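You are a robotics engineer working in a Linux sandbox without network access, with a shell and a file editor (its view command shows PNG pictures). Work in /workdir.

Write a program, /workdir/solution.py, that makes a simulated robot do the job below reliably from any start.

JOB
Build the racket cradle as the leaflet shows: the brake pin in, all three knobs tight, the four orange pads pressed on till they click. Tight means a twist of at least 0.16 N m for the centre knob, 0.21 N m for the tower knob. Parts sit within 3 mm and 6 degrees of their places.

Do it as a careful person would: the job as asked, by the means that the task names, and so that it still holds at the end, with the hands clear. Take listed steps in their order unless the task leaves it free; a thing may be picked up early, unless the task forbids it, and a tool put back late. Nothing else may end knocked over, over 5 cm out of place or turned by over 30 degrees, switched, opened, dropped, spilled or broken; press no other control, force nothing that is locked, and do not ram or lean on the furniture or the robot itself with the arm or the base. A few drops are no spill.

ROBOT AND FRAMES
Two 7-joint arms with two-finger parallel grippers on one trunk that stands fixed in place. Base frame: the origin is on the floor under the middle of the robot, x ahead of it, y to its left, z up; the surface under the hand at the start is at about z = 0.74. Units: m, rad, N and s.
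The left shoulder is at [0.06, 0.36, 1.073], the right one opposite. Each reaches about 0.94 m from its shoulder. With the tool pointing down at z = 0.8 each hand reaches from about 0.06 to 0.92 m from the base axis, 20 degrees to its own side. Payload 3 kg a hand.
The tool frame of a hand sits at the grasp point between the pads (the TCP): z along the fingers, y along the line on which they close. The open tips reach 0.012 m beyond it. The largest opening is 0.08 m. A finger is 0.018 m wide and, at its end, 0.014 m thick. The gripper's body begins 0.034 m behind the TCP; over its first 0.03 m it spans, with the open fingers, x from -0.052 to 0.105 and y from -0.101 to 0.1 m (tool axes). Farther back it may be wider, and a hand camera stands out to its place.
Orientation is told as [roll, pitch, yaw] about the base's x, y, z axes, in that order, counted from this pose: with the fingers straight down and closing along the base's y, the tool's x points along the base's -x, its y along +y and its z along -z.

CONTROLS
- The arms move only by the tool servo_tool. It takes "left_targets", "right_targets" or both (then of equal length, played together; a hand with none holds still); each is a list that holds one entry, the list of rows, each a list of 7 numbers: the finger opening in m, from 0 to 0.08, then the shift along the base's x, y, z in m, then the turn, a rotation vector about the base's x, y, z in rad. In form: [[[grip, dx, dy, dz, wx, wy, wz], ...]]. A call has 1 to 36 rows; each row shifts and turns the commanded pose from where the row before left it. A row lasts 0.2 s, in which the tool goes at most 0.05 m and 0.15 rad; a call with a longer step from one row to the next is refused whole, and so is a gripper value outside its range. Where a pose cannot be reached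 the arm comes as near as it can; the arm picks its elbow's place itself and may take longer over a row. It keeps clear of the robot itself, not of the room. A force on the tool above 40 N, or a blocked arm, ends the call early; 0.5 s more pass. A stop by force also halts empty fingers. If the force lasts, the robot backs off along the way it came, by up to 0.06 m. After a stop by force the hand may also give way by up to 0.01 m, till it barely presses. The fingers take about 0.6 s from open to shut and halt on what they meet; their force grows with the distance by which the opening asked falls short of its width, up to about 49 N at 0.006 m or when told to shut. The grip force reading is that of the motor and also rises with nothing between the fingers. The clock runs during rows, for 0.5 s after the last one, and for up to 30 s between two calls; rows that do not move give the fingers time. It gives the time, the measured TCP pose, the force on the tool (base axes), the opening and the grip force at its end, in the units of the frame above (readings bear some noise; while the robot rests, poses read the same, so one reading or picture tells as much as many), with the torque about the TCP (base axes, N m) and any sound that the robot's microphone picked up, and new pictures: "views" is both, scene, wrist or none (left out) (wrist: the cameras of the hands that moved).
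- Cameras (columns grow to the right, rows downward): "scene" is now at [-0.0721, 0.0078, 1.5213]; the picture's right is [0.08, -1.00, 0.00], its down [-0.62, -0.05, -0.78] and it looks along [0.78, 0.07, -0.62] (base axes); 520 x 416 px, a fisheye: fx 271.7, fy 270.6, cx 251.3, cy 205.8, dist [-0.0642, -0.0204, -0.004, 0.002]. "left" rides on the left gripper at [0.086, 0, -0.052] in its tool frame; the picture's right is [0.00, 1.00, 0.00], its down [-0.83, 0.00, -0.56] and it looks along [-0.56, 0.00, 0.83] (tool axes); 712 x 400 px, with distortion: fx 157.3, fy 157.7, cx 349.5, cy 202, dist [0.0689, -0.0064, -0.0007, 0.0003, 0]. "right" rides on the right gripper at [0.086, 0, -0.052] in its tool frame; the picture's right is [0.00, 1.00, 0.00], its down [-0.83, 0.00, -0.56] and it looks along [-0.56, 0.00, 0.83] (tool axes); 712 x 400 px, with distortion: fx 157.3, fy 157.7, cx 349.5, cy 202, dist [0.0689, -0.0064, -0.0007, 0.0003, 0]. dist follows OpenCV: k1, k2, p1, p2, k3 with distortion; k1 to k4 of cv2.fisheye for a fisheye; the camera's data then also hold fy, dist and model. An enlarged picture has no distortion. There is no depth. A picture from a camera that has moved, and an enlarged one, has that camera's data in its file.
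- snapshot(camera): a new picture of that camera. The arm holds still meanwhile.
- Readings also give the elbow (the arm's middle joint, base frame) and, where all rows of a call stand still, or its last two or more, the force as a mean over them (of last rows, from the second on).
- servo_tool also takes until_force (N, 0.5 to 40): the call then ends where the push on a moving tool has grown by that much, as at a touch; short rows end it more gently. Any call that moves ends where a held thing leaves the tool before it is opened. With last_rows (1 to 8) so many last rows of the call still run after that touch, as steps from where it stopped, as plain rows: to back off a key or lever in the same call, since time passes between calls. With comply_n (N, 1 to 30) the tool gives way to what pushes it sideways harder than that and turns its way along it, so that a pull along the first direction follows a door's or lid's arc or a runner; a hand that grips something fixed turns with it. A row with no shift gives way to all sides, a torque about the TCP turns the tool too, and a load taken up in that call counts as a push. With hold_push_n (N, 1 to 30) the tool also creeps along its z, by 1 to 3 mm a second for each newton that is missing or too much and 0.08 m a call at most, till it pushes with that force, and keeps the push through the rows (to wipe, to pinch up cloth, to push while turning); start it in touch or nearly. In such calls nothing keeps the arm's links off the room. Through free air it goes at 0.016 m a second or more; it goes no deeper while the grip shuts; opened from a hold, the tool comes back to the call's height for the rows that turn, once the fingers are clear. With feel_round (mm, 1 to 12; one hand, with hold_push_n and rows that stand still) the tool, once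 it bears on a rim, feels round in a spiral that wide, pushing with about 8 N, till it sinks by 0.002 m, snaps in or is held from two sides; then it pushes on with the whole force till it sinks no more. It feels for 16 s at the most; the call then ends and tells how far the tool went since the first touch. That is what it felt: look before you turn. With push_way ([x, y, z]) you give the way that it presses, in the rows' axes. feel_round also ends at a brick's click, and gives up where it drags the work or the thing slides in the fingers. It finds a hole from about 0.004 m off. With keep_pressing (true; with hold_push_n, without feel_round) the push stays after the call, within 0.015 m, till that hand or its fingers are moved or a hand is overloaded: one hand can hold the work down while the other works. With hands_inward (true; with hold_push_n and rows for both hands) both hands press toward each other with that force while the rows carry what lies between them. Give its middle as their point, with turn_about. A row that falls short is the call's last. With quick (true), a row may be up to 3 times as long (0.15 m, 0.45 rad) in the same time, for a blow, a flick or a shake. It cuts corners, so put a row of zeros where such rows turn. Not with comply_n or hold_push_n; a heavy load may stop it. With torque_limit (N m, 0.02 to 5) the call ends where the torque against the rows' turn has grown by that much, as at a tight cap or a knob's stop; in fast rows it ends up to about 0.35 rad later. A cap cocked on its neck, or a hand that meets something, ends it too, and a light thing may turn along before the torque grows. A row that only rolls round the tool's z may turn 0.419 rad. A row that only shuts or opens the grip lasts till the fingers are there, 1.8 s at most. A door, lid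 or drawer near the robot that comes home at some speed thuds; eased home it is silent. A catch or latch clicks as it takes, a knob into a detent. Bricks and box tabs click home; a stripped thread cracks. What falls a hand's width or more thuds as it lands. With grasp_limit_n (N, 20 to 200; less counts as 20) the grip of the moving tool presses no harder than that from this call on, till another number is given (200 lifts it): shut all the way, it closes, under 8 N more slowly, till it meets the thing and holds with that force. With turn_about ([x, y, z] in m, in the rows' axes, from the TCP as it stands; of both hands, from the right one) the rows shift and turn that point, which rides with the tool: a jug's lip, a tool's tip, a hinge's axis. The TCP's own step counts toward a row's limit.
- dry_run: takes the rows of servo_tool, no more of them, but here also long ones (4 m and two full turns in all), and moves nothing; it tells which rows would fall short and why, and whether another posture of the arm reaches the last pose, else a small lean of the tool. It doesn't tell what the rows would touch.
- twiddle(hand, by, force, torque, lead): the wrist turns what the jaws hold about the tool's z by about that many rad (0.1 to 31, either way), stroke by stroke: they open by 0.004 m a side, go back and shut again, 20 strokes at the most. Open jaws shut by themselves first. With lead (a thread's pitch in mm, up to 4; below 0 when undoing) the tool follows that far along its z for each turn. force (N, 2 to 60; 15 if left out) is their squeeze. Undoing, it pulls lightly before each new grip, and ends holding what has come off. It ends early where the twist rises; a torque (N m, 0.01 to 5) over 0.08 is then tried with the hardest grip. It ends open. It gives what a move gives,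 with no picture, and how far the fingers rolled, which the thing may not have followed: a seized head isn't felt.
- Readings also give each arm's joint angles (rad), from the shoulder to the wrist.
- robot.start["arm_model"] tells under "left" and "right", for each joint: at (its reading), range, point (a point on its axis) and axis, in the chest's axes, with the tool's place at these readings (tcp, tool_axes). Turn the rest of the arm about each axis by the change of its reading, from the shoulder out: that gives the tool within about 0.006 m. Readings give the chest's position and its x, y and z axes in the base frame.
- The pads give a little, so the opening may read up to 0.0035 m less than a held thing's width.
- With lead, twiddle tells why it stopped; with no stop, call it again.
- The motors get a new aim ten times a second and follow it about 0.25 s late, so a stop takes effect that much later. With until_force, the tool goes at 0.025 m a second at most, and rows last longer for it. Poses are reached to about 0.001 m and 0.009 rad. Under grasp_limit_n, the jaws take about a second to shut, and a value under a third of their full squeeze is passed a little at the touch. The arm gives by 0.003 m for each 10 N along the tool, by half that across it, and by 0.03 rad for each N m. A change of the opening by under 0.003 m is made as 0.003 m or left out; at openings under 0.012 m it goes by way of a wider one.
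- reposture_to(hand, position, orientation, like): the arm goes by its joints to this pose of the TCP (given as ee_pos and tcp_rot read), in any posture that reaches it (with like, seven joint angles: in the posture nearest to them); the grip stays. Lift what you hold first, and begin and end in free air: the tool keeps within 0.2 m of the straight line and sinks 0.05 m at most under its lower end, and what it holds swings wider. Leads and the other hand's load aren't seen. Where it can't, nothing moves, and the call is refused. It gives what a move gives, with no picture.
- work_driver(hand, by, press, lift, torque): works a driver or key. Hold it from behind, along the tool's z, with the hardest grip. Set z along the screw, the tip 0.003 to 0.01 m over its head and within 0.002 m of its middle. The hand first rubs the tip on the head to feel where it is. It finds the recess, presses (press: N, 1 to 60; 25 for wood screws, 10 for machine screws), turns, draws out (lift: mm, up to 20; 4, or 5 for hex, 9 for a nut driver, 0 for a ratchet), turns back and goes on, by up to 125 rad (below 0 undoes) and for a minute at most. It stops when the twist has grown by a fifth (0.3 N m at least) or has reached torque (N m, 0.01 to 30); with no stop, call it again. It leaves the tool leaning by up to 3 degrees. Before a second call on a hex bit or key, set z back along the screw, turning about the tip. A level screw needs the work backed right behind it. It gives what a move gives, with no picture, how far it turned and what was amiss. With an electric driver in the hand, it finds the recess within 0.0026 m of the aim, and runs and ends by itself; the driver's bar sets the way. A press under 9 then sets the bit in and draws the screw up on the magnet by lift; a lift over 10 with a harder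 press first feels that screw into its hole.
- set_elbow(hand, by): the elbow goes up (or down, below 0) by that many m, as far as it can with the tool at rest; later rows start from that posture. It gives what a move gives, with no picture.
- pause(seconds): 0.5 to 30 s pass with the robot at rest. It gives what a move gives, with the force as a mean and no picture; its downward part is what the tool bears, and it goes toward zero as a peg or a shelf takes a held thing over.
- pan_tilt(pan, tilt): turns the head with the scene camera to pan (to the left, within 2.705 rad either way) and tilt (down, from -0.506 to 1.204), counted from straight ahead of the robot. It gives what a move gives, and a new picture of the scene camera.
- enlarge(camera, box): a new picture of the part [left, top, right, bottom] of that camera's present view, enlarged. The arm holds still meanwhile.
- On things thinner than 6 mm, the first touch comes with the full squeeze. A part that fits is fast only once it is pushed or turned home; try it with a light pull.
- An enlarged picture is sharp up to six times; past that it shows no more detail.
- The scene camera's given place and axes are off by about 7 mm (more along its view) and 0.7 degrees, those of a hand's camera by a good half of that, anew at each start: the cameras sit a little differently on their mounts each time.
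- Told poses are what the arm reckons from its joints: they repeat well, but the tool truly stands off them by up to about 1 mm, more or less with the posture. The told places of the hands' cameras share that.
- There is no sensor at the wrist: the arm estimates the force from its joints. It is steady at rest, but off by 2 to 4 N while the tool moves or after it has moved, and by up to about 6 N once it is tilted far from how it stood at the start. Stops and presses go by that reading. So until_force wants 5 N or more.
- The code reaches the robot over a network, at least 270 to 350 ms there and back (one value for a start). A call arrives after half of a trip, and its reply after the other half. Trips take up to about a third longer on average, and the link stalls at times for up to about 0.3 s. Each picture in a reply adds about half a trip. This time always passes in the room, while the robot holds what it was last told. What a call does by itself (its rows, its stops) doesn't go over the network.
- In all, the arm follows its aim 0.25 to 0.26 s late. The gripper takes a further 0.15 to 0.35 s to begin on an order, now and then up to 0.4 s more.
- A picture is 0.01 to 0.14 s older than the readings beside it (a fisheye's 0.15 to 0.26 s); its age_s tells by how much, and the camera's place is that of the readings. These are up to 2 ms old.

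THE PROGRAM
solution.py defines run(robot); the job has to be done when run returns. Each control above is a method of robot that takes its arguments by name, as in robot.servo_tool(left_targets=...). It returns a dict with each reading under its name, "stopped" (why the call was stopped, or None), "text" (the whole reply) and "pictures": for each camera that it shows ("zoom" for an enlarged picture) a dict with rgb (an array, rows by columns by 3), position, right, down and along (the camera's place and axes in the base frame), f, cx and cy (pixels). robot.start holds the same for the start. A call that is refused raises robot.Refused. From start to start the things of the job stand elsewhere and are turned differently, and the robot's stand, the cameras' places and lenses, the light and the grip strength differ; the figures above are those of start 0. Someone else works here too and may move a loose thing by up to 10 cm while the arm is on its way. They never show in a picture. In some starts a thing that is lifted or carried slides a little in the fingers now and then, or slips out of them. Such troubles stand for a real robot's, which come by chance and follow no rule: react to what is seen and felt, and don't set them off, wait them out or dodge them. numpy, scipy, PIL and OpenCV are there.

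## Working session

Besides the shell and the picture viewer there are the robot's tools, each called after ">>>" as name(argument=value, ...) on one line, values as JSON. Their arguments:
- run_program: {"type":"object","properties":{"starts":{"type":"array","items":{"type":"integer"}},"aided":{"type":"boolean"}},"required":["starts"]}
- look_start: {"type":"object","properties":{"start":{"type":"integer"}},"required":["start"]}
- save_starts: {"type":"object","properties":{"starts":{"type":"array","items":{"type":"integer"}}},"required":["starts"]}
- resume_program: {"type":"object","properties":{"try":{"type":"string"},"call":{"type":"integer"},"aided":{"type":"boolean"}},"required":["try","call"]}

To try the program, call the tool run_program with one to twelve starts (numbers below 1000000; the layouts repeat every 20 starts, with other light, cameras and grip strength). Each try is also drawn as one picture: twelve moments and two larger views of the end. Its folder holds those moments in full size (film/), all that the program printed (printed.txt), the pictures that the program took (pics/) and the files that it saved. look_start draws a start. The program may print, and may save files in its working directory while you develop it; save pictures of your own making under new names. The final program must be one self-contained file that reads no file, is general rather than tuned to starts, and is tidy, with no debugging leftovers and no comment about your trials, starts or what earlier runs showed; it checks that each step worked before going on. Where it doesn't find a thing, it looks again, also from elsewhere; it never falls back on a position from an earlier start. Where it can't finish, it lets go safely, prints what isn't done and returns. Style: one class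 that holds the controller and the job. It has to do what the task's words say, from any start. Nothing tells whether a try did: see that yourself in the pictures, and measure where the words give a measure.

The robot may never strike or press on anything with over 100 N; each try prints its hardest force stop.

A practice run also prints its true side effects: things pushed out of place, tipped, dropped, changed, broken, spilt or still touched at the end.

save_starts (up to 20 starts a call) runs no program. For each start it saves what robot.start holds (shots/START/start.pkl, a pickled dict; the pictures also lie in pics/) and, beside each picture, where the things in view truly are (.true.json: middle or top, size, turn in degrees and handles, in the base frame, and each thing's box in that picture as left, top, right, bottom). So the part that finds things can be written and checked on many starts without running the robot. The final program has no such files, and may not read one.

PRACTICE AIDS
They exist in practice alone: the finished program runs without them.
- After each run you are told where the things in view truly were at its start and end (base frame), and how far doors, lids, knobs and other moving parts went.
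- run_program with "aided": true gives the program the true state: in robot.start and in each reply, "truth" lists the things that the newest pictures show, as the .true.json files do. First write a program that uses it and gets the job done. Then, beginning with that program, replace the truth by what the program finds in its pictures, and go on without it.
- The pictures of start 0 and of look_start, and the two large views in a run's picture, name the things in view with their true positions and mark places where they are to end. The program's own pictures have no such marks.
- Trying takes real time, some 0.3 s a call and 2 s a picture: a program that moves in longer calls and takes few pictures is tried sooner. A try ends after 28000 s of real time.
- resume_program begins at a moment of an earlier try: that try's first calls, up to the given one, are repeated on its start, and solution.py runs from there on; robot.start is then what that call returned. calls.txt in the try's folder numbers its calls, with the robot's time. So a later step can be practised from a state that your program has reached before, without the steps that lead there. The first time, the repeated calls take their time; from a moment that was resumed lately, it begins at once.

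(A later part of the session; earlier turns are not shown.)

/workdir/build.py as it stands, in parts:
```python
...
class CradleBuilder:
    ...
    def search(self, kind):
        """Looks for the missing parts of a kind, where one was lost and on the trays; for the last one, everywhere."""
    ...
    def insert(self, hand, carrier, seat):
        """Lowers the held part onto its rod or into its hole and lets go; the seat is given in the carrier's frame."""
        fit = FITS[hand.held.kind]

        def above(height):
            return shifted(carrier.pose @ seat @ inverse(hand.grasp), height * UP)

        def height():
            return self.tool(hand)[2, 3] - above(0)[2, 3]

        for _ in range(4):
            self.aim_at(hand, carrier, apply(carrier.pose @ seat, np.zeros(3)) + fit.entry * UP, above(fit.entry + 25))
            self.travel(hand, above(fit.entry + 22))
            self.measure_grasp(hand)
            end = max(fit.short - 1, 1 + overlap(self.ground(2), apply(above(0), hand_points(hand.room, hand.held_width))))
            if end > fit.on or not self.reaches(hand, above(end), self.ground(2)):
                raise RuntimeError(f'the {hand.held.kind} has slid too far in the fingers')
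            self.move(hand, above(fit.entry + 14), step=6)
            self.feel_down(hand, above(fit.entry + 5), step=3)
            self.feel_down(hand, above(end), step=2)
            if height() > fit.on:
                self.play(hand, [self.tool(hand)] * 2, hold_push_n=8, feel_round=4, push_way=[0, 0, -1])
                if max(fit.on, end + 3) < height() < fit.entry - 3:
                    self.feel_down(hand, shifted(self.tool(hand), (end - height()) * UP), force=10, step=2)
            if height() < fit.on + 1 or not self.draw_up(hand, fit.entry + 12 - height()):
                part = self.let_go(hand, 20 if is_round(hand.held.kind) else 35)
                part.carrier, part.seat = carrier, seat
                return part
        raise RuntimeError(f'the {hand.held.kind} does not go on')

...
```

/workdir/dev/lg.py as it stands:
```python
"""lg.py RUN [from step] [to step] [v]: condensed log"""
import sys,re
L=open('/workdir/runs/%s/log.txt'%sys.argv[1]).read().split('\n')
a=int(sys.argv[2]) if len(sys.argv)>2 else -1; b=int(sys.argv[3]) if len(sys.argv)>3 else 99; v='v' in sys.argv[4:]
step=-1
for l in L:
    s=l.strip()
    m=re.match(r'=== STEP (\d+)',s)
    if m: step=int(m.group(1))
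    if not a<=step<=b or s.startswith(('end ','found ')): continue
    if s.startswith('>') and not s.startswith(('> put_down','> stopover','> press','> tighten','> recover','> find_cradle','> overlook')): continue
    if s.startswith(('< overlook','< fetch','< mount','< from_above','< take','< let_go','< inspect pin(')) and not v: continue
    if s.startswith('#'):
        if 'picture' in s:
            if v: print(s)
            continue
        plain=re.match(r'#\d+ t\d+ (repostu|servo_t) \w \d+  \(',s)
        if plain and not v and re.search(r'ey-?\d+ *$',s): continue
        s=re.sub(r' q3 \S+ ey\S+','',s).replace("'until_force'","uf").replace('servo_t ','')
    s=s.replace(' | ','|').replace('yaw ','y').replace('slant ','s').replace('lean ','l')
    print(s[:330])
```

>>> run_program(starts=[0,2,3,4,5,6,7,8], aided=true)

```text
start 0: the program ran to its end; ended at 1762 s after 683 calls; force stops 0; side effects: none; picture: runs/023_start0/film.png
truly, at the start (base frame, m): cradle base middle [0.436, 0.152, 0.78], turned 160.0 degrees; thrust ring middle [0.53, -0.251, 0.752], turned -79.0 degrees; turntable bar middle [0.664, 0.099, 0.79], turned -96.0 degrees; brake pin middle [0.364, -0.248, 0.757], turned -17.0 degrees; tower block middle [0.382, -0.336, 0.773], turned 118.0 degrees; shoulder arm middle [0.57, 0.423, 0.776], turned 2.0 degrees; head support middle [0.353, 0.478, 0.775], turned 69.0 degrees; tower block middle [0.468, -0.322, 0.773], turned 57.0 degrees; shoulder arm middle [0.455, 0.419, 0.776], turned 2.0 degrees; head support middle [0.36, 0.365, 0.775], turned -88.0 degrees; centre knob middle [0.602, -0.19, 0.757], turned 90.0 degrees; tower knob middle [0.455, -0.205, 0.757], turned 90.0 degrees; shoulder pad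 middle [0.482, -0.12, 0.752], turned -9.0 degrees; shoulder pad middle [0.531, -0.182, 0.761], turned -109.0 degrees; tower knob middle [0.357, -0.187, 0.757], turned 65.0 degrees; shoulder pad middle [0.538, -0.33, 0.761], turned 127.0 degrees
truly, at the end (base frame, m): cradle base middle [0.436, 0.152, 0.78], turned 160.0 degrees; thrust ring middle [0.436, 0.151, 0.784], turned -67.0 degrees; turntable bar middle [0.437, 0.152, 0.839], turned -21.0 degrees; brake pin middle [0.384, 0.171, 0.792], turned 170.0 degrees; tower block middle [0.576, 0.099, 0.826], turned 160.0 degrees; shoulder arm middle [0.558, 0.106, 0.879], turned -20.0 degrees; head support middle [0.568, 0.103, 0.888], turned -24.0 degrees; tower block middle [0.297, 0.204, 0.826], turned -21.0 degrees; shoulder arm middle [0.316, 0.198, 0.879], turned 159.0 degrees; head support middle [0.305, 0.201, 0.888], turned 156.0 degrees; centre knob middle [0.436, 0.152, 0.81], turned -21.0 degrees; tower knob middle [0.287, 0.208, 0.882], turned 148.0 degrees; shoulder pad middle [0.554, 0.201, 0.905], turned 86.0 degrees; shoulder pad middle [0.38, 0.267, 0.905], turned -65.0 degrees; tower knob middle [0.586, 0.096, 0.882], turned 84.0 degrees; shoulder pad middle [0.316, 0.103, 0.905], turned -176.0 degrees
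support: the left arm finds no way; trying again
The cradle is built.
calls 683 clock 1762 cpu 42 MB 195

start 2: the program ran to its end; ended at 1813 s after 621 calls; force stops 0; side effects: none; picture: runs/023_start2/film.png
truly, at the start (base frame, m): cradle base middle [0.55, 0.13, 0.78], turned 169.0 degrees; thrust ring middle [0.693, -0.256, 0.752], turned 87.0 degrees; turntable bar middle [0.722, 0.091, 0.79], turned 93.0 degrees; brake pin middle [0.689, -0.321, 0.776], turned 87.0 degrees; tower block middle [0.486, -0.264, 0.773], turned 87.0 degrees; shoulder arm middle [0.684, 0.453, 0.776], turned 7.0 degrees; head support middle [0.467, 0.48, 0.775], turned -83.0 degrees; tower block middle [0.629, -0.355, 0.773], turned -75.0 degrees; shoulder arm middle [0.57, 0.439, 0.776], turned 7.0 degrees; head support middle [0.48, 0.376, 0.775], turned -83.0 degrees; centre knob middle [0.697, -0.191, 0.757], turned 87.0 degrees; tower knob middle [0.538, -0.236, 0.757], turned -90.0 degrees; shoulder pad middle [0.556, -0.151, 0.761], turned 92.0 degrees; shoulder pad middle [0.459, -0.195, 0.761], turned -118.0 degrees; tower knob middle [0.519, -0.344, 0.757], turned 66.0 degrees; shoulder pad middle [0.62, -0.297, 0.761], turned 111.0 degrees
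truly, at the end (base frame, m): cradle base middle [0.55, 0.13, 0.78], turned 169.0 degrees; thrust ring middle [0.549, 0.129, 0.784], turned 77.0 degrees; turntable bar middle [0.549, 0.129, 0.839], turned 169.0 degrees; brake pin middle [0.496, 0.14, 0.793], turned 126.0 degrees; tower block middle [0.695, 0.101, 0.826], turned 170.0 degrees; shoulder arm middle [0.676, 0.105, 0.879], turned -11.0 degrees; head support middle [0.412, 0.155, 0.888], turned 165.0 degrees; tower block middle [0.403, 0.158, 0.826], turned -11.0 degrees; shoulder arm middle [0.422, 0.154, 0.879], turned 169.0 degrees; head support middle [0.686, 0.103, 0.888], turned -15.0 degrees; centre knob middle [0.55, 0.13, 0.81], turned -15.0 degrees; tower knob middle [0.392, 0.16, 0.882], turned -79.0 degrees; shoulder pad middle [0.44, 0.061, 0.905], turned 122.0 degrees; shoulder pad middle [0.473, 0.234, 0.905], turned -88.0 degrees; tower knob middle [0.706, 0.099, 0.882], turned 85.0 degrees; shoulder pad middle [0.659, 0.198, 0.905], turned 152.0 degrees
The cradle is built.
calls 621 clock 1812 cpu 39 MB 194

start 3: the program ran to its end; ended at 2702 s after 1100 calls; force stops 0; side effects: none; picture: runs/023_start3/film.png
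truly, at the start (base frame, m): cradle base middle [0.668, 0.174, 0.78], turned -93.0 degrees; thrust ring middle [0.752, -0.205, 0.752], turned 90.0 degrees; turntable bar middle [0.807, 0.13, 0.79], turned -92.0 degrees; brake pin middle [0.517, -0.222, 0.757], turned 58.0 degrees; tower block middle [0.682, -0.139, 0.773], turned 105.0 degrees; shoulder arm middle [0.738, 0.464, 0.776], turned 6.0 degrees; head support middle [0.487, 0.569, 0.772], turned 115.0 degrees; tower block middle [0.67, -0.305, 0.773], turned 99.0 degrees; shoulder arm middle [0.624, 0.453, 0.776], turned 6.0 degrees; head support middle [0.536, 0.4, 0.775], turned 113.0 degrees; centre knob middle [0.761, -0.136, 0.757], turned -65.0 degrees; tower knob middle [0.605, -0.155, 0.757], turned 90.0 degrees; shoulder pad middle [0.548, -0.118, 0.761], turned -175.0 degrees; shoulder pad middle [0.6, -0.292, 0.761], turned -58.0 degrees; tower knob middle [0.534, -0.282, 0.757], turned -48.0 degrees; shoulder pad middle [0.637, -0.205, 0.761], turned 137.0 degrees
truly, at the end (base frame, m): cradle base middle [0.669, 0.175, 0.78], turned -94.0 degrees; thrust ring middle [0.669, 0.176, 0.784], turned 148.0 degrees; turntable bar middle [0.669, 0.175, 0.839], turned -96.0 degrees; brake pin middle [0.665, 0.12, 0.793], turned 92.0 degrees; tower block middle [0.656, 0.028, 0.826], turned 81.0 degrees; shoulder arm middle [0.658, 0.049, 0.879], turned -99.0 degrees; head support middle [0.655, 0.039, 0.889], turned -92.0 degrees; tower block middle [0.685, 0.324, 0.826], turned 84.0 degrees; shoulder arm middle [0.683, 0.304, 0.879], turned 86.0 degrees; head support middle [0.684, 0.314, 0.888], turned 87.0 degrees; centre knob middle [0.669, 0.175, 0.81], turned -80.0 degrees; tower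 knob middle [0.685, 0.335, 0.882], turned -176.0 degrees; shoulder pad middle [0.557, -0.111, 0.761], turned -176.0 degrees; shoulder pad middle [0.609, -0.285, 0.761], turned -59.0 degrees; tower knob middle [0.536, -0.266, 0.757], turned -52.0 degrees; shoulder pad middle [0.646, -0.198, 0.761], turned 137.0 degrees
tower knob: the tower knob is not on its seat; trying again
tower knob: the tower knob does not go on; trying again
tower knob: the tower knob does not go on; trying again
tower knob: the tower knob does not go on; trying again
tower knob: the tower knob does not go on; trying again
tower knob: the tower knob does not go on; trying again
tower knob: the tower knob does not go on; trying again
tower knob: the tower knob does not go on; trying again
Stopped: the tower knob could not be put on. Not done: tower knob, tower knob, pad, pad, pad, pad.
calls 1100 clock 2702 cpu 72 MB 192

start 4: the program ran to its end; ended at 942 s after 486 calls; force stops 0; side effects: none; picture: runs/023_start4/film.png
truly, at the start (base frame, m): cradle base middle [0.441, 0.172, 0.78], turned -149.0 degrees; thrust ring middle [0.602, -0.255, 0.752], turned 90.0 degrees; turntable bar middle [0.656, 0.099, 0.79], turned -79.0 degrees; brake pin middle [0.57, -0.329, 0.772], turned 149.0 degrees; tower block middle [0.536, -0.236, 0.773], turned 43.0 degrees; shoulder arm middle [0.57, 0.455, 0.776], turned 1.0 degrees; head support middle [0.357, 0.503, 0.775], turned -89.0 degrees; tower block middle [0.53, -0.309, 0.773], turned -91.0 degrees; shoulder arm middle [0.455, 0.452, 0.776], turned 1.0 degrees; head support middle [0.359, 0.398, 0.775], turned -89.0 degrees; centre knob middle [0.602, -0.19, 0.757], turned 90.0 degrees; tower knob middle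 [0.455, -0.205, 0.757], turned 90.0 degrees; shoulder pad middle [0.57, -0.135, 0.753], turned 47.0 degrees; shoulder pad middle [0.406, -0.242, 0.761], turned -166.0 degrees; tower knob middle [0.455, -0.305, 0.757], turned 90.0 degrees; shoulder pad middle [0.383, -0.281, 0.761], turned 90.0 degrees
truly, at the end (base frame, m): cradle base middle [0.441, 0.172, 0.78], turned -149.0 degrees; thrust ring middle [0.441, 0.172, 0.784], turned 122.0 degrees; turntable bar middle [0.441, 0.171, 0.839], turned -151.0 degrees; brake pin middle [0.4, 0.131, 0.806], turned 45.0 degrees; tower block middle [0.536, -0.236, 0.773], turned 43.0 degrees; shoulder arm middle [0.57, 0.455, 0.776], turned 1.0 degrees; head support middle [0.357, 0.503, 0.775], turned -89.0 degrees; tower block middle [0.53, -0.309, 0.773], turned -91.0 degrees; shoulder arm middle [0.455, 0.452, 0.776], turned 1.0 degrees; head support middle [0.359, 0.398, 0.775], turned -89.0 degrees; centre knob middle [0.602, -0.19, 0.757], turned 90.0 degrees; tower knob middle [0.455, -0.205, 0.757], turned 90.0 degrees; shoulder pad middle [0.57, -0.135, 0.753], turned 47.0 degrees; shoulder pad middle [0.406, -0.242, 0.761], turned -166.0 degrees; tower knob middle [0.455, -0.305, 0.757], turned 90.0 degrees; shoulder pad middle [0.383, -0.281, 0.761], turned 90.0 degrees
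pin: the pin is not where it was; trying again
pin: the pin is not on its seat; trying again
pin: the left hand finds no place to look from; trying again
pin: the left hand finds no place to look from; trying again
pin: the left hand finds no place to look from; trying again
pin: the left hand finds no place to look from; trying again
pin: the left hand finds no place to look from; trying again
pin: the left hand finds no place to look from; trying again
Stopped: the pin could not be put on. Not done: pin, centre knob, block, block, arm, arm, support, support, tower knob, tower knob, pad, pad, pad, pad.
calls 486 clock 942 cpu 62 MB 192

start 5: the program ran to its end; ended at 1881 s after 770 calls; force stops 0; side effects: none; picture: runs/023_start5/film.png
truly, at the start (base frame, m): cradle base middle [0.426, 0.144, 0.78], turned 128.0 degrees; thrust ring middle [0.583, -0.217, 0.752], turned -159.0 degrees; turntable bar middle [0.639, 0.14, 0.79], turned -96.0 degrees; brake pin middle [0.418, -0.158, 0.757], turned -69.0 degrees; tower block middle [0.53, -0.149, 0.773], turned -90.0 degrees; shoulder arm middle [0.61, 0.49, 0.776], turned 176.0 degrees; head support middle [0.393, 0.523, 0.775], turned -95.0 degrees; tower block middle [0.548, -0.305, 0.773], turned 32.0 degrees; shoulder arm middle [0.486, 0.568, 0.776], turned -12.0 degrees; head support middle [0.471, 0.391, 0.775], turned 60.0 degrees; centre knob middle [0.602, -0.14, 0.757], turned 90.0 degrees; tower knob middle [0.364, -0.273, 0.757], turned -29.0 degrees; shoulder pad middle [0.364, -0.115, 0.761], turned -80.0 degrees; shoulder pad middle [0.478, -0.251, 0.761], turned 0.0 degrees; tower knob middle [0.418, -0.257, 0.757], turned 0.0 degrees; shoulder pad middle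 [0.49, -0.207, 0.761], turned 175.0 degrees
truly, at the end (base frame, m): cradle base middle [0.425, 0.144, 0.78], turned 128.0 degrees; thrust ring middle [0.425, 0.144, 0.784], turned -167.0 degrees; turntable bar middle [0.426, 0.144, 0.839], turned -52.0 degrees; brake pin middle [0.392, 0.188, 0.793], turned -70.0 degrees; tower block middle [0.517, 0.025, 0.826], turned -52.0 degrees; shoulder arm middle [0.347, 0.247, 0.879], turned 127.0 degrees; head support middle [0.509, 0.035, 0.889], turned -49.0 degrees; tower block middle [0.335, 0.262, 0.826], turned 128.0 degrees; shoulder arm middle [0.503, 0.044, 0.879], turned -53.0 degrees; head support middle [0.34, 0.254, 0.888], turned 124.0 degrees; centre knob middle [0.425, 0.144, 0.81], turned -1.0 degrees; tower knob middle [0.364, -0.274, 0.757], turned -29.0 degrees; shoulder pad middle [0.364, -0.116, 0.761], turned -79.0 degrees; shoulder pad middle [0.479, -0.252, 0.761], turned 0.0 degrees; tower knob middle [0.328, 0.271, 0.882], turned 22.0 degrees; shoulder pad middle [0.49, -0.208, 0.761], turned 175.0 degrees
ring: the ring slipped out of the fingers; trying again
centre knob: the centre knob has moved; trying again
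arm: no way is found to take the arm; trying again
arm: the arm could not be brought to hand; trying again
arm: no way is found to take the arm; trying again
arm: no way is found to take the arm; trying again
arm: no way is found to take the arm; trying again
arm: no way is found to take the arm; trying again
arm: no way is found to take the arm; trying again
arm: the left arm finds no way; trying again
arm: the left arm finds no way; trying again
arm: the left arm finds no way; trying again
arm: the left arm finds no way; trying again
tower knob: the right arm cannot change its posture: it found no way there; nothing moved; trying again
tower knob: the right arm cannot change its posture: it found no way there; nothing moved; trying again
tower knob: the right arm cannot change its posture: it found no way there; nothing moved; trying again
tower knob: the right arm cannot change its posture: it found no way there; nothing moved; trying again
tower knob: the right arm cannot change its posture: it found no way there; nothing moved; trying again
tower knob: the right arm cannot change its posture: it found no way there; nothing moved; trying again
tower knob: the right arm cannot change its posture: it found no way there; nothing moved; trying again
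tower knob: the right arm cannot change its posture: it found no way there; nothing moved; trying again
Stopped: the tower knob could not be put on. Not done: tower knob, tower knob, pad, pad, pad, pad.
calls 770 clock 1881 cpu 75 MB 193

start 6: the program ran to its end; ended at 746 s after 307 calls; force stops 0; side effects: none; picture: runs/023_start6/film.png
truly, at the start (base frame, m): cradle base middle [0.481, 0.207, 0.78], turned -108.0 degrees; thrust ring middle [0.581, -0.29, 0.752], turned -56.0 degrees; turntable bar middle [0.69, 0.131, 0.79], turned 78.0 degrees; brake pin middle [0.422, -0.144, 0.757], turned -78.0 degrees; tower block middle [0.581, -0.144, 0.773], turned 73.0 degrees; shoulder arm middle [0.646, 0.478, 0.776], turned -2.0 degrees; head support middle [0.375, 0.582, 0.767], turned 67.0 degrees; tower block middle [0.576, -0.212, 0.773], turned -16.0 degrees; shoulder arm middle [0.531, 0.482, 0.776], turned -2.0 degrees; head support middle [0.437, 0.498, 0.775], turned 54.0 degrees; centre knob middle [0.641, -0.143, 0.757], turned 88.0 degrees; tower knob middle [0.509, -0.198, 0.757], turned 34.0 degrees; shoulder pad middle [0.515, -0.101, 0.761], turned -146.0 degrees; shoulder pad middle [0.448, -0.192, 0.761], turned 174.0 degrees; tower knob middle [0.491, -0.254, 0.757], turned 88.0 degrees; shoulder pad middle [0.408, -0.211, 0.761], turned 0.0 degrees
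truly, at the end (base frame, m): cradle base middle [0.481, 0.207, 0.78], turned -108.0 degrees; thrust ring middle [0.481, 0.207, 0.784], turned -52.0 degrees; turntable bar middle [0.482, 0.207, 0.839], turned 72.0 degrees; brake pin middle [0.465, 0.154, 0.793], turned -96.0 degrees; tower block middle [0.527, 0.349, 0.826], turned -109.0 degrees; shoulder arm middle [0.52, 0.328, 0.879], turned 73.0 degrees; head support middle [0.375, 0.582, 0.767], turned 67.0 degrees; tower block middle [0.436, 0.066, 0.826], turned 73.0 degrees; shoulder arm middle [0.505, 0.466, 0.776], turned -1.0 degrees; head support middle [0.437, 0.498, 0.775], turned 54.0 degrees; centre knob middle [0.481, 0.207, 0.81], turned -9.0 degrees; tower knob middle [0.508, -0.198, 0.757], turned 34.0 degrees; shoulder pad middle [0.515, -0.101, 0.761], turned -146.0 degrees; shoulder pad middle [0.448, -0.192, 0.761], turned 174.0 degrees; tower knob middle [0.491, -0.254, 0.757], turned 88.0 degrees; shoulder pad middle [0.408, -0.211, 0.761], turned 0.0 degrees
arm: the arm has moved; trying again
arm: no way is found to take the arm; trying again
arm: no way is found to take the arm; trying again
arm: no way is found to take the arm; trying again
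arm: no way is found to take the arm; trying again
arm: no way is found to take the arm; trying again
arm: no way is found to take the arm; trying again
arm: no way is found to take the arm; trying again
arm: no way is found to take the arm; trying again
Stopped: the arm could not be put on. Not done: arm, support, support, tower knob, tower knob, pad, pad, pad, pad.
calls 307 clock 746 cpu 32 MB 193

start 7: the program ran to its end; ended at 1679 s after 633 calls; force stops 0; side effects: none; picture: runs/023_start7/film.png
truly, at the start (base frame, m): cradle base middle [0.565, 0.022, 0.78], turned -68.0 degrees; thrust ring middle [0.752, -0.255, 0.752], turned 90.0 degrees; turntable bar middle [0.768, 0.094, 0.79], turned 70.0 degrees; brake pin middle [0.55, -0.198, 0.757], turned -2.0 degrees; tower block middle [0.67, -0.247, 0.773], turned 162.0 degrees; shoulder arm middle [0.721, 0.432, 0.776], turned -4.0 degrees; head support middle [0.513, 0.5, 0.775], turned -94.0 degrees; tower block middle [0.704, -0.348, 0.773], turned 174.0 degrees; shoulder arm middle [0.607, 0.44, 0.776], turned -4.0 degrees; head support middle [0.507, 0.395, 0.775], turned -94.0 degrees; centre knob middle [0.752, -0.19, 0.757], turned 90.0 degrees; tower knob middle [0.77, -0.349, 0.757], turned 99.0 degrees; shoulder pad middle [0.462, -0.12, 0.752], turned 37.0 degrees; shoulder pad middle [0.512, -0.197, 0.761], turned -9.0 degrees; tower knob middle [0.596, -0.266, 0.757], turned -17.0 degrees; shoulder pad middle [0.511, -0.307, 0.761], turned -62.0 degrees
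truly, at the end (base frame, m): cradle base middle [0.565, 0.022, 0.78], turned -68.0 degrees; thrust ring middle [0.565, 0.022, 0.784], turned 114.0 degrees; turntable bar middle [0.565, 0.023, 0.839], turned 111.0 degrees; brake pin middle [0.585, -0.029, 0.793], turned 102.0 degrees; tower block middle [0.619, -0.116, 0.826], turned -69.0 degrees; shoulder arm middle [0.613, -0.098, 0.879], turned -70.0 degrees; head support middle [0.514, 0.153, 0.888], turned 109.0 degrees; tower block middle [0.51, 0.161, 0.826], turned -69.0 degrees; shoulder arm middle [0.517, 0.143, 0.879], turned 111.0 degrees; head support middle [0.617, -0.108, 0.888], turned -71.0 degrees; centre knob middle [0.565, 0.022, 0.81], turned 127.0 degrees; tower knob middle [0.623, -0.126, 0.882], turned 105.0 degrees; shoulder pad middle [0.684, -0.035, 0.906], turned -157.0 degrees; shoulder pad middle [0.518, -0.094, 0.906], turned -18.0 degrees; tower knob middle [0.507, 0.172, 0.882], turned 21.0 degrees; shoulder pad middle [0.612, 0.142, 0.905], turned -37.0 degrees
The cradle is built.
calls 633 clock 1679 cpu 39 MB 194

start 8: the program ran to its end; ended at 1692 s after 632 calls; force stops 0; side effects: none; picture: runs/023_start8/film.png
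truly, at the start (base frame, m): cradle base middle [0.462, 0.007, 0.78], turned 15.0 degrees; thrust ring middle [0.588, -0.252, 0.752], turned 0.0 degrees; turntable bar middle [0.634, 0.057, 0.79], turned -86.0 degrees; brake pin middle [0.465, -0.354, 0.757], turned 164.0 degrees; tower block middle [0.516, -0.232, 0.773], turned 126.0 degrees; shoulder arm middle [0.582, 0.452, 0.776], turned -2.0 degrees; head support middle [0.389, 0.525, 0.775], turned -99.0 degrees; tower block middle [0.53, -0.309, 0.773], turned -90.0 degrees; shoulder arm middle [0.467, 0.457, 0.776], turned -2.0 degrees; head support middle [0.368, 0.409, 0.775], turned -92.0 degrees; centre knob middle [0.602, -0.19, 0.757], turned 90.0 degrees; tower knob middle [0.435, -0.197, 0.757], turned 172.0 degrees; shoulder pad middle [0.503, -0.153, 0.761], turned 37.0 degrees; shoulder pad middle [0.485, -0.305, 0.761], turned -121.0 degrees; tower knob middle [0.582, -0.356, 0.757], turned -120.0 degrees; shoulder pad middle [0.383, -0.281, 0.761], turned 90.0 degrees
truly, at the end (base frame, m): cradle base middle [0.462, 0.007, 0.78], turned 15.0 degrees; thrust ring middle [0.462, 0.007, 0.784], turned 18.0 degrees; turntable bar middle [0.462, 0.008, 0.839], turned -163.0 degrees; brake pin middle [0.515, 0.022, 0.793], turned -155.0 degrees; tower block middle [0.605, 0.05, 0.826], turned -164.0 degrees; shoulder arm middle [0.338, -0.029, 0.879], turned -164.0 degrees; head support middle [0.596, 0.048, 0.888], turned 13.0 degrees; tower block middle [0.32, -0.035, 0.826], turned -164.0 degrees; shoulder arm middle [0.586, 0.045, 0.879], turned 15.0 degrees; head support middle [0.328, -0.032, 0.888], turned -166.0 degrees; centre knob middle [0.462, 0.007, 0.81], turned 118.0 degrees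; tower knob middle [0.616, 0.053, 0.882], turned 154.0 degrees; shoulder pad middle [0.575, -0.049, 0.906], turned 47.0 degrees; shoulder pad middle [0.529, 0.121, 0.905], turned -75.0 degrees; tower knob middle [0.309, -0.038, 0.882], turned -107.0 degrees; shoulder pad middle [0.396, -0.104, 0.905], turned 104.0 degrees
The cradle is built.
calls 632 clock 1692 cpu 40 MB 193
```

```bash
cd /workdir
cat > dev/stats.py <<'E'
"""stats.py RUNPREFIX: per start the steps that needed feel_round / presses, heights, errors"""
import sys,glob,re,collections
for d in sorted(glob.glob('/workdir/runs/%s_start*'%sys.argv[1]),key=lambda d:int(d.split('start')[1])):
    out=[];cur=None
    for l in open(d+'/log.txt'):
        s=l.strip(); m=re.match(r'=== STEP (\d+) (.*) resume',s)
        if m: cur=[m.group(2).replace('centre ','c').replace('tower ','t')[:5]]; out.append(cur)
        if cur is None: continue
        if 'feel_round' in s:
            m=re.search(r'first touch: \[(.*?)\]',s); v=[float(x)*1000 for x in m.group(1).split(',')] if m else [0,0,0]
            cur.append('f%.1f'%((v[0]**2+v[1]**2)**.5))
        if s.startswith('> press'): cur.append('P')
        if s.startswith('> put_down'): cur.append('D')
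        if s.startswith('> recover'): cur.append('R')
        if 'heard' in s: cur.append(s.split('heard: ')[1].split()[0][:2].upper())
        if s.startswith('< height_over'):
            w=s.split()[2]; cur.append('h%.1f'%float(w) if re.match(r'-?\d',w) else 'h?')
    print(d.split('/')[-1],' | '.join(' '.join(c[:12]) for c in out))
E
python dev/stats.py 023
```

```text
023_start0 ring h0.2 | bar h-0.1 | pin D f4.2 h-0.2 | cknob h6.5 h-1.7 | block f1.9 h-1.2 | block f1.1 h-0.1 | arm f0.6 h-0.1 | arm h-0.0 | suppo h1.7 | suppo R f1.6 h1.2 | tknob f2.0 h6.4 h-0.5 | tknob h6.5 h-1.2 | pad h1.5 P h1.6 P SN h0.3 | pad h1.0 P h0.7 P SN h-0.6 | pad h1.2 P h1.4 P h1.9 P SN h0.4 | pad f0.4 h1.8 P h2.3 P h2.5 P SN h1.6
023_start2 ring h0.7 | bar h-0.1 | pin h1.0 | cknob h7.0 h-2.2 | block h-1.3 | block f0.9 h-0.2 | arm h-0.5 | arm h0.0 | suppo h0.8 | suppo f0.4 h0.8 | tknob h6.6 h-0.3 | tknob f3.4 h6.8 h-0.4 | pad h0.5 P SN h-0.5 | pad h1.9 P h2.1 P SN h0.7 | pad h1.7 P h1.3 P SN h0.2 | pad h1.9 P h2.7 P SN h1.4
023_start3 ring h0.1 | bar h0.1 | pin h0.7 | cknob h7.0 h1.2 | block D h-2.5 | block h-0.8 | arm f5.8 h-0.4 | arm h0.7 | suppo h0.9 | suppo f0.5 h2.6 | tknob h6.8 h? h? R f1.5 f2.2 f0.4 f1.7 R f1.7 f0.5
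023_start4 ring h0.3 | bar h0.3 | pin R h? h? R R R R R R R R
023_start5 ring R h0.3 | bar h-1.0 | pin h-1.6 | cknob R f1.8 h6.8 h0.1 | block h0.3 | block h0.4 | arm D R D D D D D D R R D | arm R R R R f0.5 h-0.2 | suppo h2.4 | suppo f2.1 h1.1 | tknob h7.5 R R R R R R R R R
023_start6 ring h0.7 | bar h0.3 | pin h0.0 | cknob f3.0 h7.6 h-0.8 | block f1.1 h-0.6 | block h-0.7 | arm R f2.0 h-0.3 | arm R R R R R R R R R
023_start7 ring h0.6 | bar h-0.3 | pin h0.4 | cknob h6.5 h-1.4 | block h-3.8 | block h-0.1 | arm h-2.7 | arm h-0.1 | suppo f0.9 h1.8 | suppo h1.1 | tknob h5.8 h1.9 | tknob h6.3 h0.4 | pad f2.9 h1.2 P SN h0.3 | pad h1.2 P SN h0.1 | pad h3.2 P SN h1.8 | pad h1.0 P SN h0.2
023_start8 ring h0.3 | bar h0.5 | pin f3.7 h-0.5 | cknob f1.3 h7.1 h-1.9 | block f0.0 h-3.5 | block h-2.0 | arm h-2.5 | arm h-1.2 | suppo h1.0 | suppo h0.2 | tknob f3.3 h6.7 h-0.3 | tknob h4.5 h-2.5 | pad h0.9 P SN h-0.2 | pad h1.6 P SN h0.6 | pad f4.6 h1.0 P SN h-0.5 | pad f2.2 h0.2 P h0.4 P h0.7 P SN h-1.0
```

```bash
cd /workdir && grep -n "secure/height_over" runs/023_start3/log.txt | sed -n '11,17p' | awk '{print $4}' | tr '\n' ' '; grep -n "secure/height_over" runs/023_start4/log.txt | sed -n '3,8p' | awk '{print $4}' | tr '\n' ' '; python dev/lg.py 023_start4 1 2 | grep -v "< plan\|overlook\|< inspect\|uf: 14" | sed -n '5,32p' | cut -c1-170
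```

```text
78 85 92 99 100 101 102 37 38 39 41 42 43 < measure_grasp  (656.7 98.7 740.2|y100.4 l0.1) in tool [ 0.77 -0.2  12.7 ] [-0.1  0.2  0.1]
< gauge_grasp  bias [ 0.45  0.   -0.08] in tool [ 0.31 -0.2  12.77]
TRUE bar (512, 110, 954) y-149 t0
< track True base(441.3 172.3 740.0|y-149.4 l0.0) s0.74
TRUE bar (441, 172, 891) y-149 t0
< measure_grasp  (441.3 173.2 840.5|y30.7 l0.6) in tool [ 0.22  0.39 13.23] [-0.4  0.3  0. ]
#77 t142 r 4 {uf: 7.0} (441.3 173.3 836.9|y30.8 s0.4) w44.9 F[-1, -1, -5] Tz-0.06
#78 t146 r 18 {uf: 7.0} (441.2 171.8 803.4|y30.3 s0.7) w44.9 F[2, 1, -4] Tz0.12
< insert bar(440.9 171.9 790.2|y30.3 l0.3) s0.86
TRUE bar (441, 171, 839) y-150 t0
< track True base(441.4 172.4 740.0|y-149.2 l0.0) s0.74
< height_over 0.32 bar(440.9 171.2 789.3|y30.3 l0.2) s0.86
< secure bar(440.9 171.2 789.3|y30.3 l0.2) s0.86
=== STEP 2 pin resume at call 82 cpu 15
! RuntimeError the pin is not where it was
! RuntimeError the pin is not where it was
> recover
#94 t174 r 9 {uf: 7.0} (561.8 -329.0 800.4|y177.2 s0.2) w31.9 F[0, -2, 1] Tz0.20
#95 t176 r 5 {uf: 7.0} (561.3 -330.2 789.7|y177.7 s0.4) w31.9 F[0, -2, 2] Tz0.13
#96 t178 r 1 {'grasp_limit_n': 200} (561.2 -330.1 789.6|y177.7 s0.5) w16.8 F[1, -2, 1] Tz0.09
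TRUE pin (569, -331, 772) y147 t39
< measure_grasp  (518.3 -328.6 758.8|y86.0 l54.2) in tool [-43.16   0.    30.48] [-44.  -41.7  85.2]
< gauge_grasp  bias [ 0. -0. -0.] in tool [-43.16   0.    30.48]
TRUE pin (401, 126, 890) y13 t93
< track True base(441.6 172.4 740.0|y-149.1 l0.0) s0.74
TRUE pin (400, 125, 872) y14 t92
< measure_grasp  (402.7 116.0 832.6|y15.4 l33.4) in tool [-18.16   0.56  48.67] [-18.  -15.1  91.8]
#105 t193 r 4 {uf: 7.0} (394.2 144.7 857.3|y109.5 s21.0) w16.8 F[2, 0, 0] Tz-0.04
```

```bash
cd /workdir && grep "picture" runs/023_start4/log.txt | sed -n '22,40p' | awk '{printf "%s:%s ", $3,$4}'; python dev/show.py 023_start3 99 100 raw; cp /tmp/a.png /tmp/b.png; python dev/show.py 023_start3 99 100; cp /tmp/a.png /tmp/c.png; grep "picture" runs/023_start3/log.txt | awk '$4 ~ /height_over/ {printf "%s ", $3}'
```

```text
21:secure/height_over 22:fetch/inspect 23:fetch/inspect 24:fetch/take 25:fetch/take/gauge_grasp/measure_grasp 26:insert/aim_at 27:insert/measure_grasp 28:secure/height_over 29:fetch/inspect 30:fetch/inspect 31:fetch/inspect 32:fetch/inspect 33:fetch/take 34:fetch/take/gauge_grasp/measure_grasp 35:insert/aim_at 36:insert/measure_grasp 37:secure/height_over 38:secure/height_over 39:secure/height_over 21 28 35 42 43 44 45 57 64 71 78 85 92 99 100 101 102 104 105 106 
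```

```bash
cd /workdir && python dev/show.py 023_start4 31 32 34 36 && cp /tmp/a.png /tmp/c.png && python - <<'E'
import cv2,numpy as np
a=cv2.imread('/tmp/b.png'); c=cv2.imread('/tmp/c.png')
cv2.imwrite('/tmp/a.png',cv2.resize(np.vstack([a,c]),None,fx=.8,fy=.8,interpolation=cv2.INTER_AREA))
E
```

```text
(no output)
```

View /tmp/a.png

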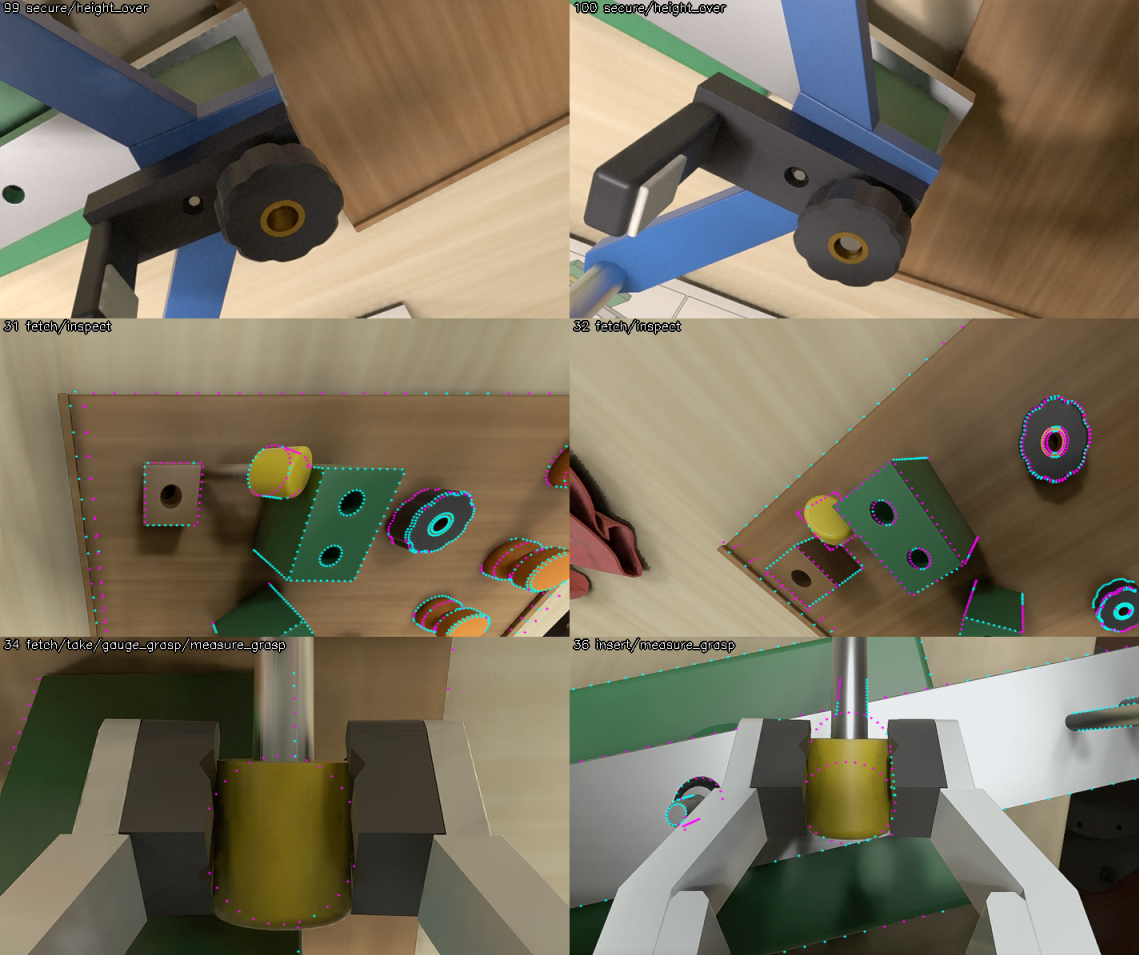

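```bash
cd /workdir
python dev/lg.py 023_start5 6 7 | grep -v "overlook\|uf: 14\|uf: 7\|uf: 6\|< track\|< measure\|< gauge\|grasp_limit\|^> put_down\|^> stopover\|recover" | uniq | cut -c1-150 | awk '!s[substr($0,1,34)]++' | head -34; echo; python dev/lg.py 023_start5 10 10 | grep -B2 -m1 REFUSED | cut -c1-200; echo; python dev/lg.py 023_start6 7 7 | grep -v "overlook\|recover" | cut -c1-140 | head -6
```

```text
=== STEP 6 arm resume at call 267 cpu 22
< plan plan[left c1.61 take(589.2 491.0 761.8|y86.4 s22.9) w48 o62 early0.1 seat(329.3 270.8 850.0|y127.8 l0.0)]
< plan plan[left c2.18 take(521.4 560.4 761.8|y-11.1 s22.9) w40 o54 early0.7 seat(329.3 270.8 850.0|y127.8 l0.0)]
< inspect arm(579.1 491.6 746.8|y176.4 l0.3) s0.78 arm(579.1 491.6 746.8|y176.4 l0.3) s0.78
< plan plan[left c1.63 take(589.0 490.9 761.4|y86.4 s0.3) w48 o62 early0.0 seat(851.1 460.0 740.0|y0.0 l0.0)]
< plan plan[left c1.86 take(854.1 460.0 753.8|y180.0 s22.9) w40 o54 early0.2 seat(329.3 270.8 850.0|y127.8 l0.0)]
< stopover plan[left c1.63 take(589.0 490.9 761.4|y86.4 s0.3) w48 o62 early0.0 seat(851.1 460.0 740.0|y0.0 l0.0)]
TRUE arm (609, 490, 776) y176 t0
TRUE arm (819, 461, 798) y0 t1
< plan plan[left c1.98 take(521.4 560.4 761.8|y-11.1 s22.9) w40 o54 early0.7 seat(329.3 270.8 850.0|y127.8 l0.0)]
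< plan plan[left c2.59 take(842.0 460.0 753.7|y-90.2 s31.5) w48 o62 early0.0 seat(329.3 270.8 850.0|y127.8 l0.0)]
TRUE arm (822, 461, 768) y0 t0
< inspect arm(519.2 559.4 750.3|y-11.6 l6.2) s0.77 arm(519.2 559.4 750.3|y-11.6 l6.0) s0.77
< stopover  cpu 4.9
! RuntimeError no way is found to take the arm
< inspect arm(853.5 461.3 738.9|y-0.1 l0.1) s0.80 arm(853.5 461.3 738.9|y-0.1 l0.1) s0.80
< plan plan[left c2.46 take(843.5 461.3 753.2|y89.9 s0.1) w48 o62 early0.0 seat(851.1 460.0 740.0|y0.0 l0.0)]
< stopover plan[left c2.46 take(843.5 461.3 753.2|y89.9 s0.1) w48 o62 early0.0 seat(851.1 460.0 740.0|y0.0 l0.0)]
TRUE arm (821, 460, 799) y0 t0
< plan plan[left c1.85 take(854.0 460.1 753.8|y180.0 s22.9) w40 o54 early0.0 seat(329.3 270.8 850.0|y127.8 l0.0)]
TRUE arm (820, 459, 768) y0 t0
< inspect arm(851.5 459.2 739.0|y-0.2 l0.1) s0.76 arm(851.5 459.2 739.0|y-0.2 l0.1) s0.76
< plan plan[left c2.43 take(841.5 459.3 753.3|y89.8 s0.1) w48 o62 early0.0 seat(851.1 460.0 740.0|y0.0 l0.0)]
< stopover plan[left c2.43 take(841.5 459.3 753.3|y89.8 s0.1) w48 o62 early0.0 seat(851.1 460.0 740.0|y0.0 l0.0)]
TRUE arm (820, 460, 768) y0 t0
TRUE arm (820, 460, 799) y0 t1
< plan plan[left c1.87 take(854.2 459.7 753.9|y180.0 s22.9) w40 o54 early0.0 seat(329.3 270.8 850.0|y127.8 l0.0)]
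< inspect arm(851.5 458.4 738.8|y-0.2 l0.2) s0.76 arm(851.5 458.4 738.8|y-0.2 l0.2) s0.76
< plan plan[left c2.44 take(841.5 458.5 753.3|y89.8 s0.2) w48 o62 early0.0 seat(851.1 460.0 740.0|y0.0 l0.0)]
< stopover plan[left c2.44 take(841.5 458.5 753.3|y89.8 s0.2) w48 o62 early0.0 seat(851.1 460.0 740.0|y0.0 l0.0)]
TRUE arm (820, 459, 799) y0 t0
< inspect arm(851.5 459.2 738.7|y-0.2 l0.2) s0.76 arm(851.5 459.2 738.7|y-0.2 l0.2) s0.76
< plan plan[left c2.45 take(841.5 459.3 753.3|y89.8 s0.2) w48 o62 early0.0 seat(851.1 460.0 740.0|y0.0 l0.0)]
< stopover plan[left c2.45 take(841.5 459.3 753.3|y89.8 s0.2) w48 o62 early0.0 seat(851.1 460.0 740.0|y0.0 l0.0)]

#758 t1869 twiddle r 0 {'by': 2.0, 'force': 25, 'torque': 0.4, 'lead': 1.0} (328.3 270.7 889.3|y135.2 s0.3) w46.2 F[0, -1, 1] Tz-0.12 the twist at the wrist rose to the torque asked for fingers rolled
< tighten True
#761 reposture_to REFUSED it found no way there; nothing moved

=== STEP 7 arm resume at call 274 cpu 24
< inspect arm(537.1 465.2 748.0|y-1.4 l0.3) s0.77 arm(537.1 465.2 748.0|y-1.4 l0.3) s0.77
> stopover arm(537.1 465.2 748.0|y-1.4 l0.3) s0.77 arr(1, 4, 4)
! RuntimeError no way is found to take the arm
< inspect arm(537.0 465.2 748.3|y-1.4 l0.3) s0.79 arm(537.0 465.2 748.3|y-1.4 l0.3) s0.79
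> stopover arm(537.0 465.2 748.3|y-1.4 l0.3) s0.79 arr(1, 4, 4)
```

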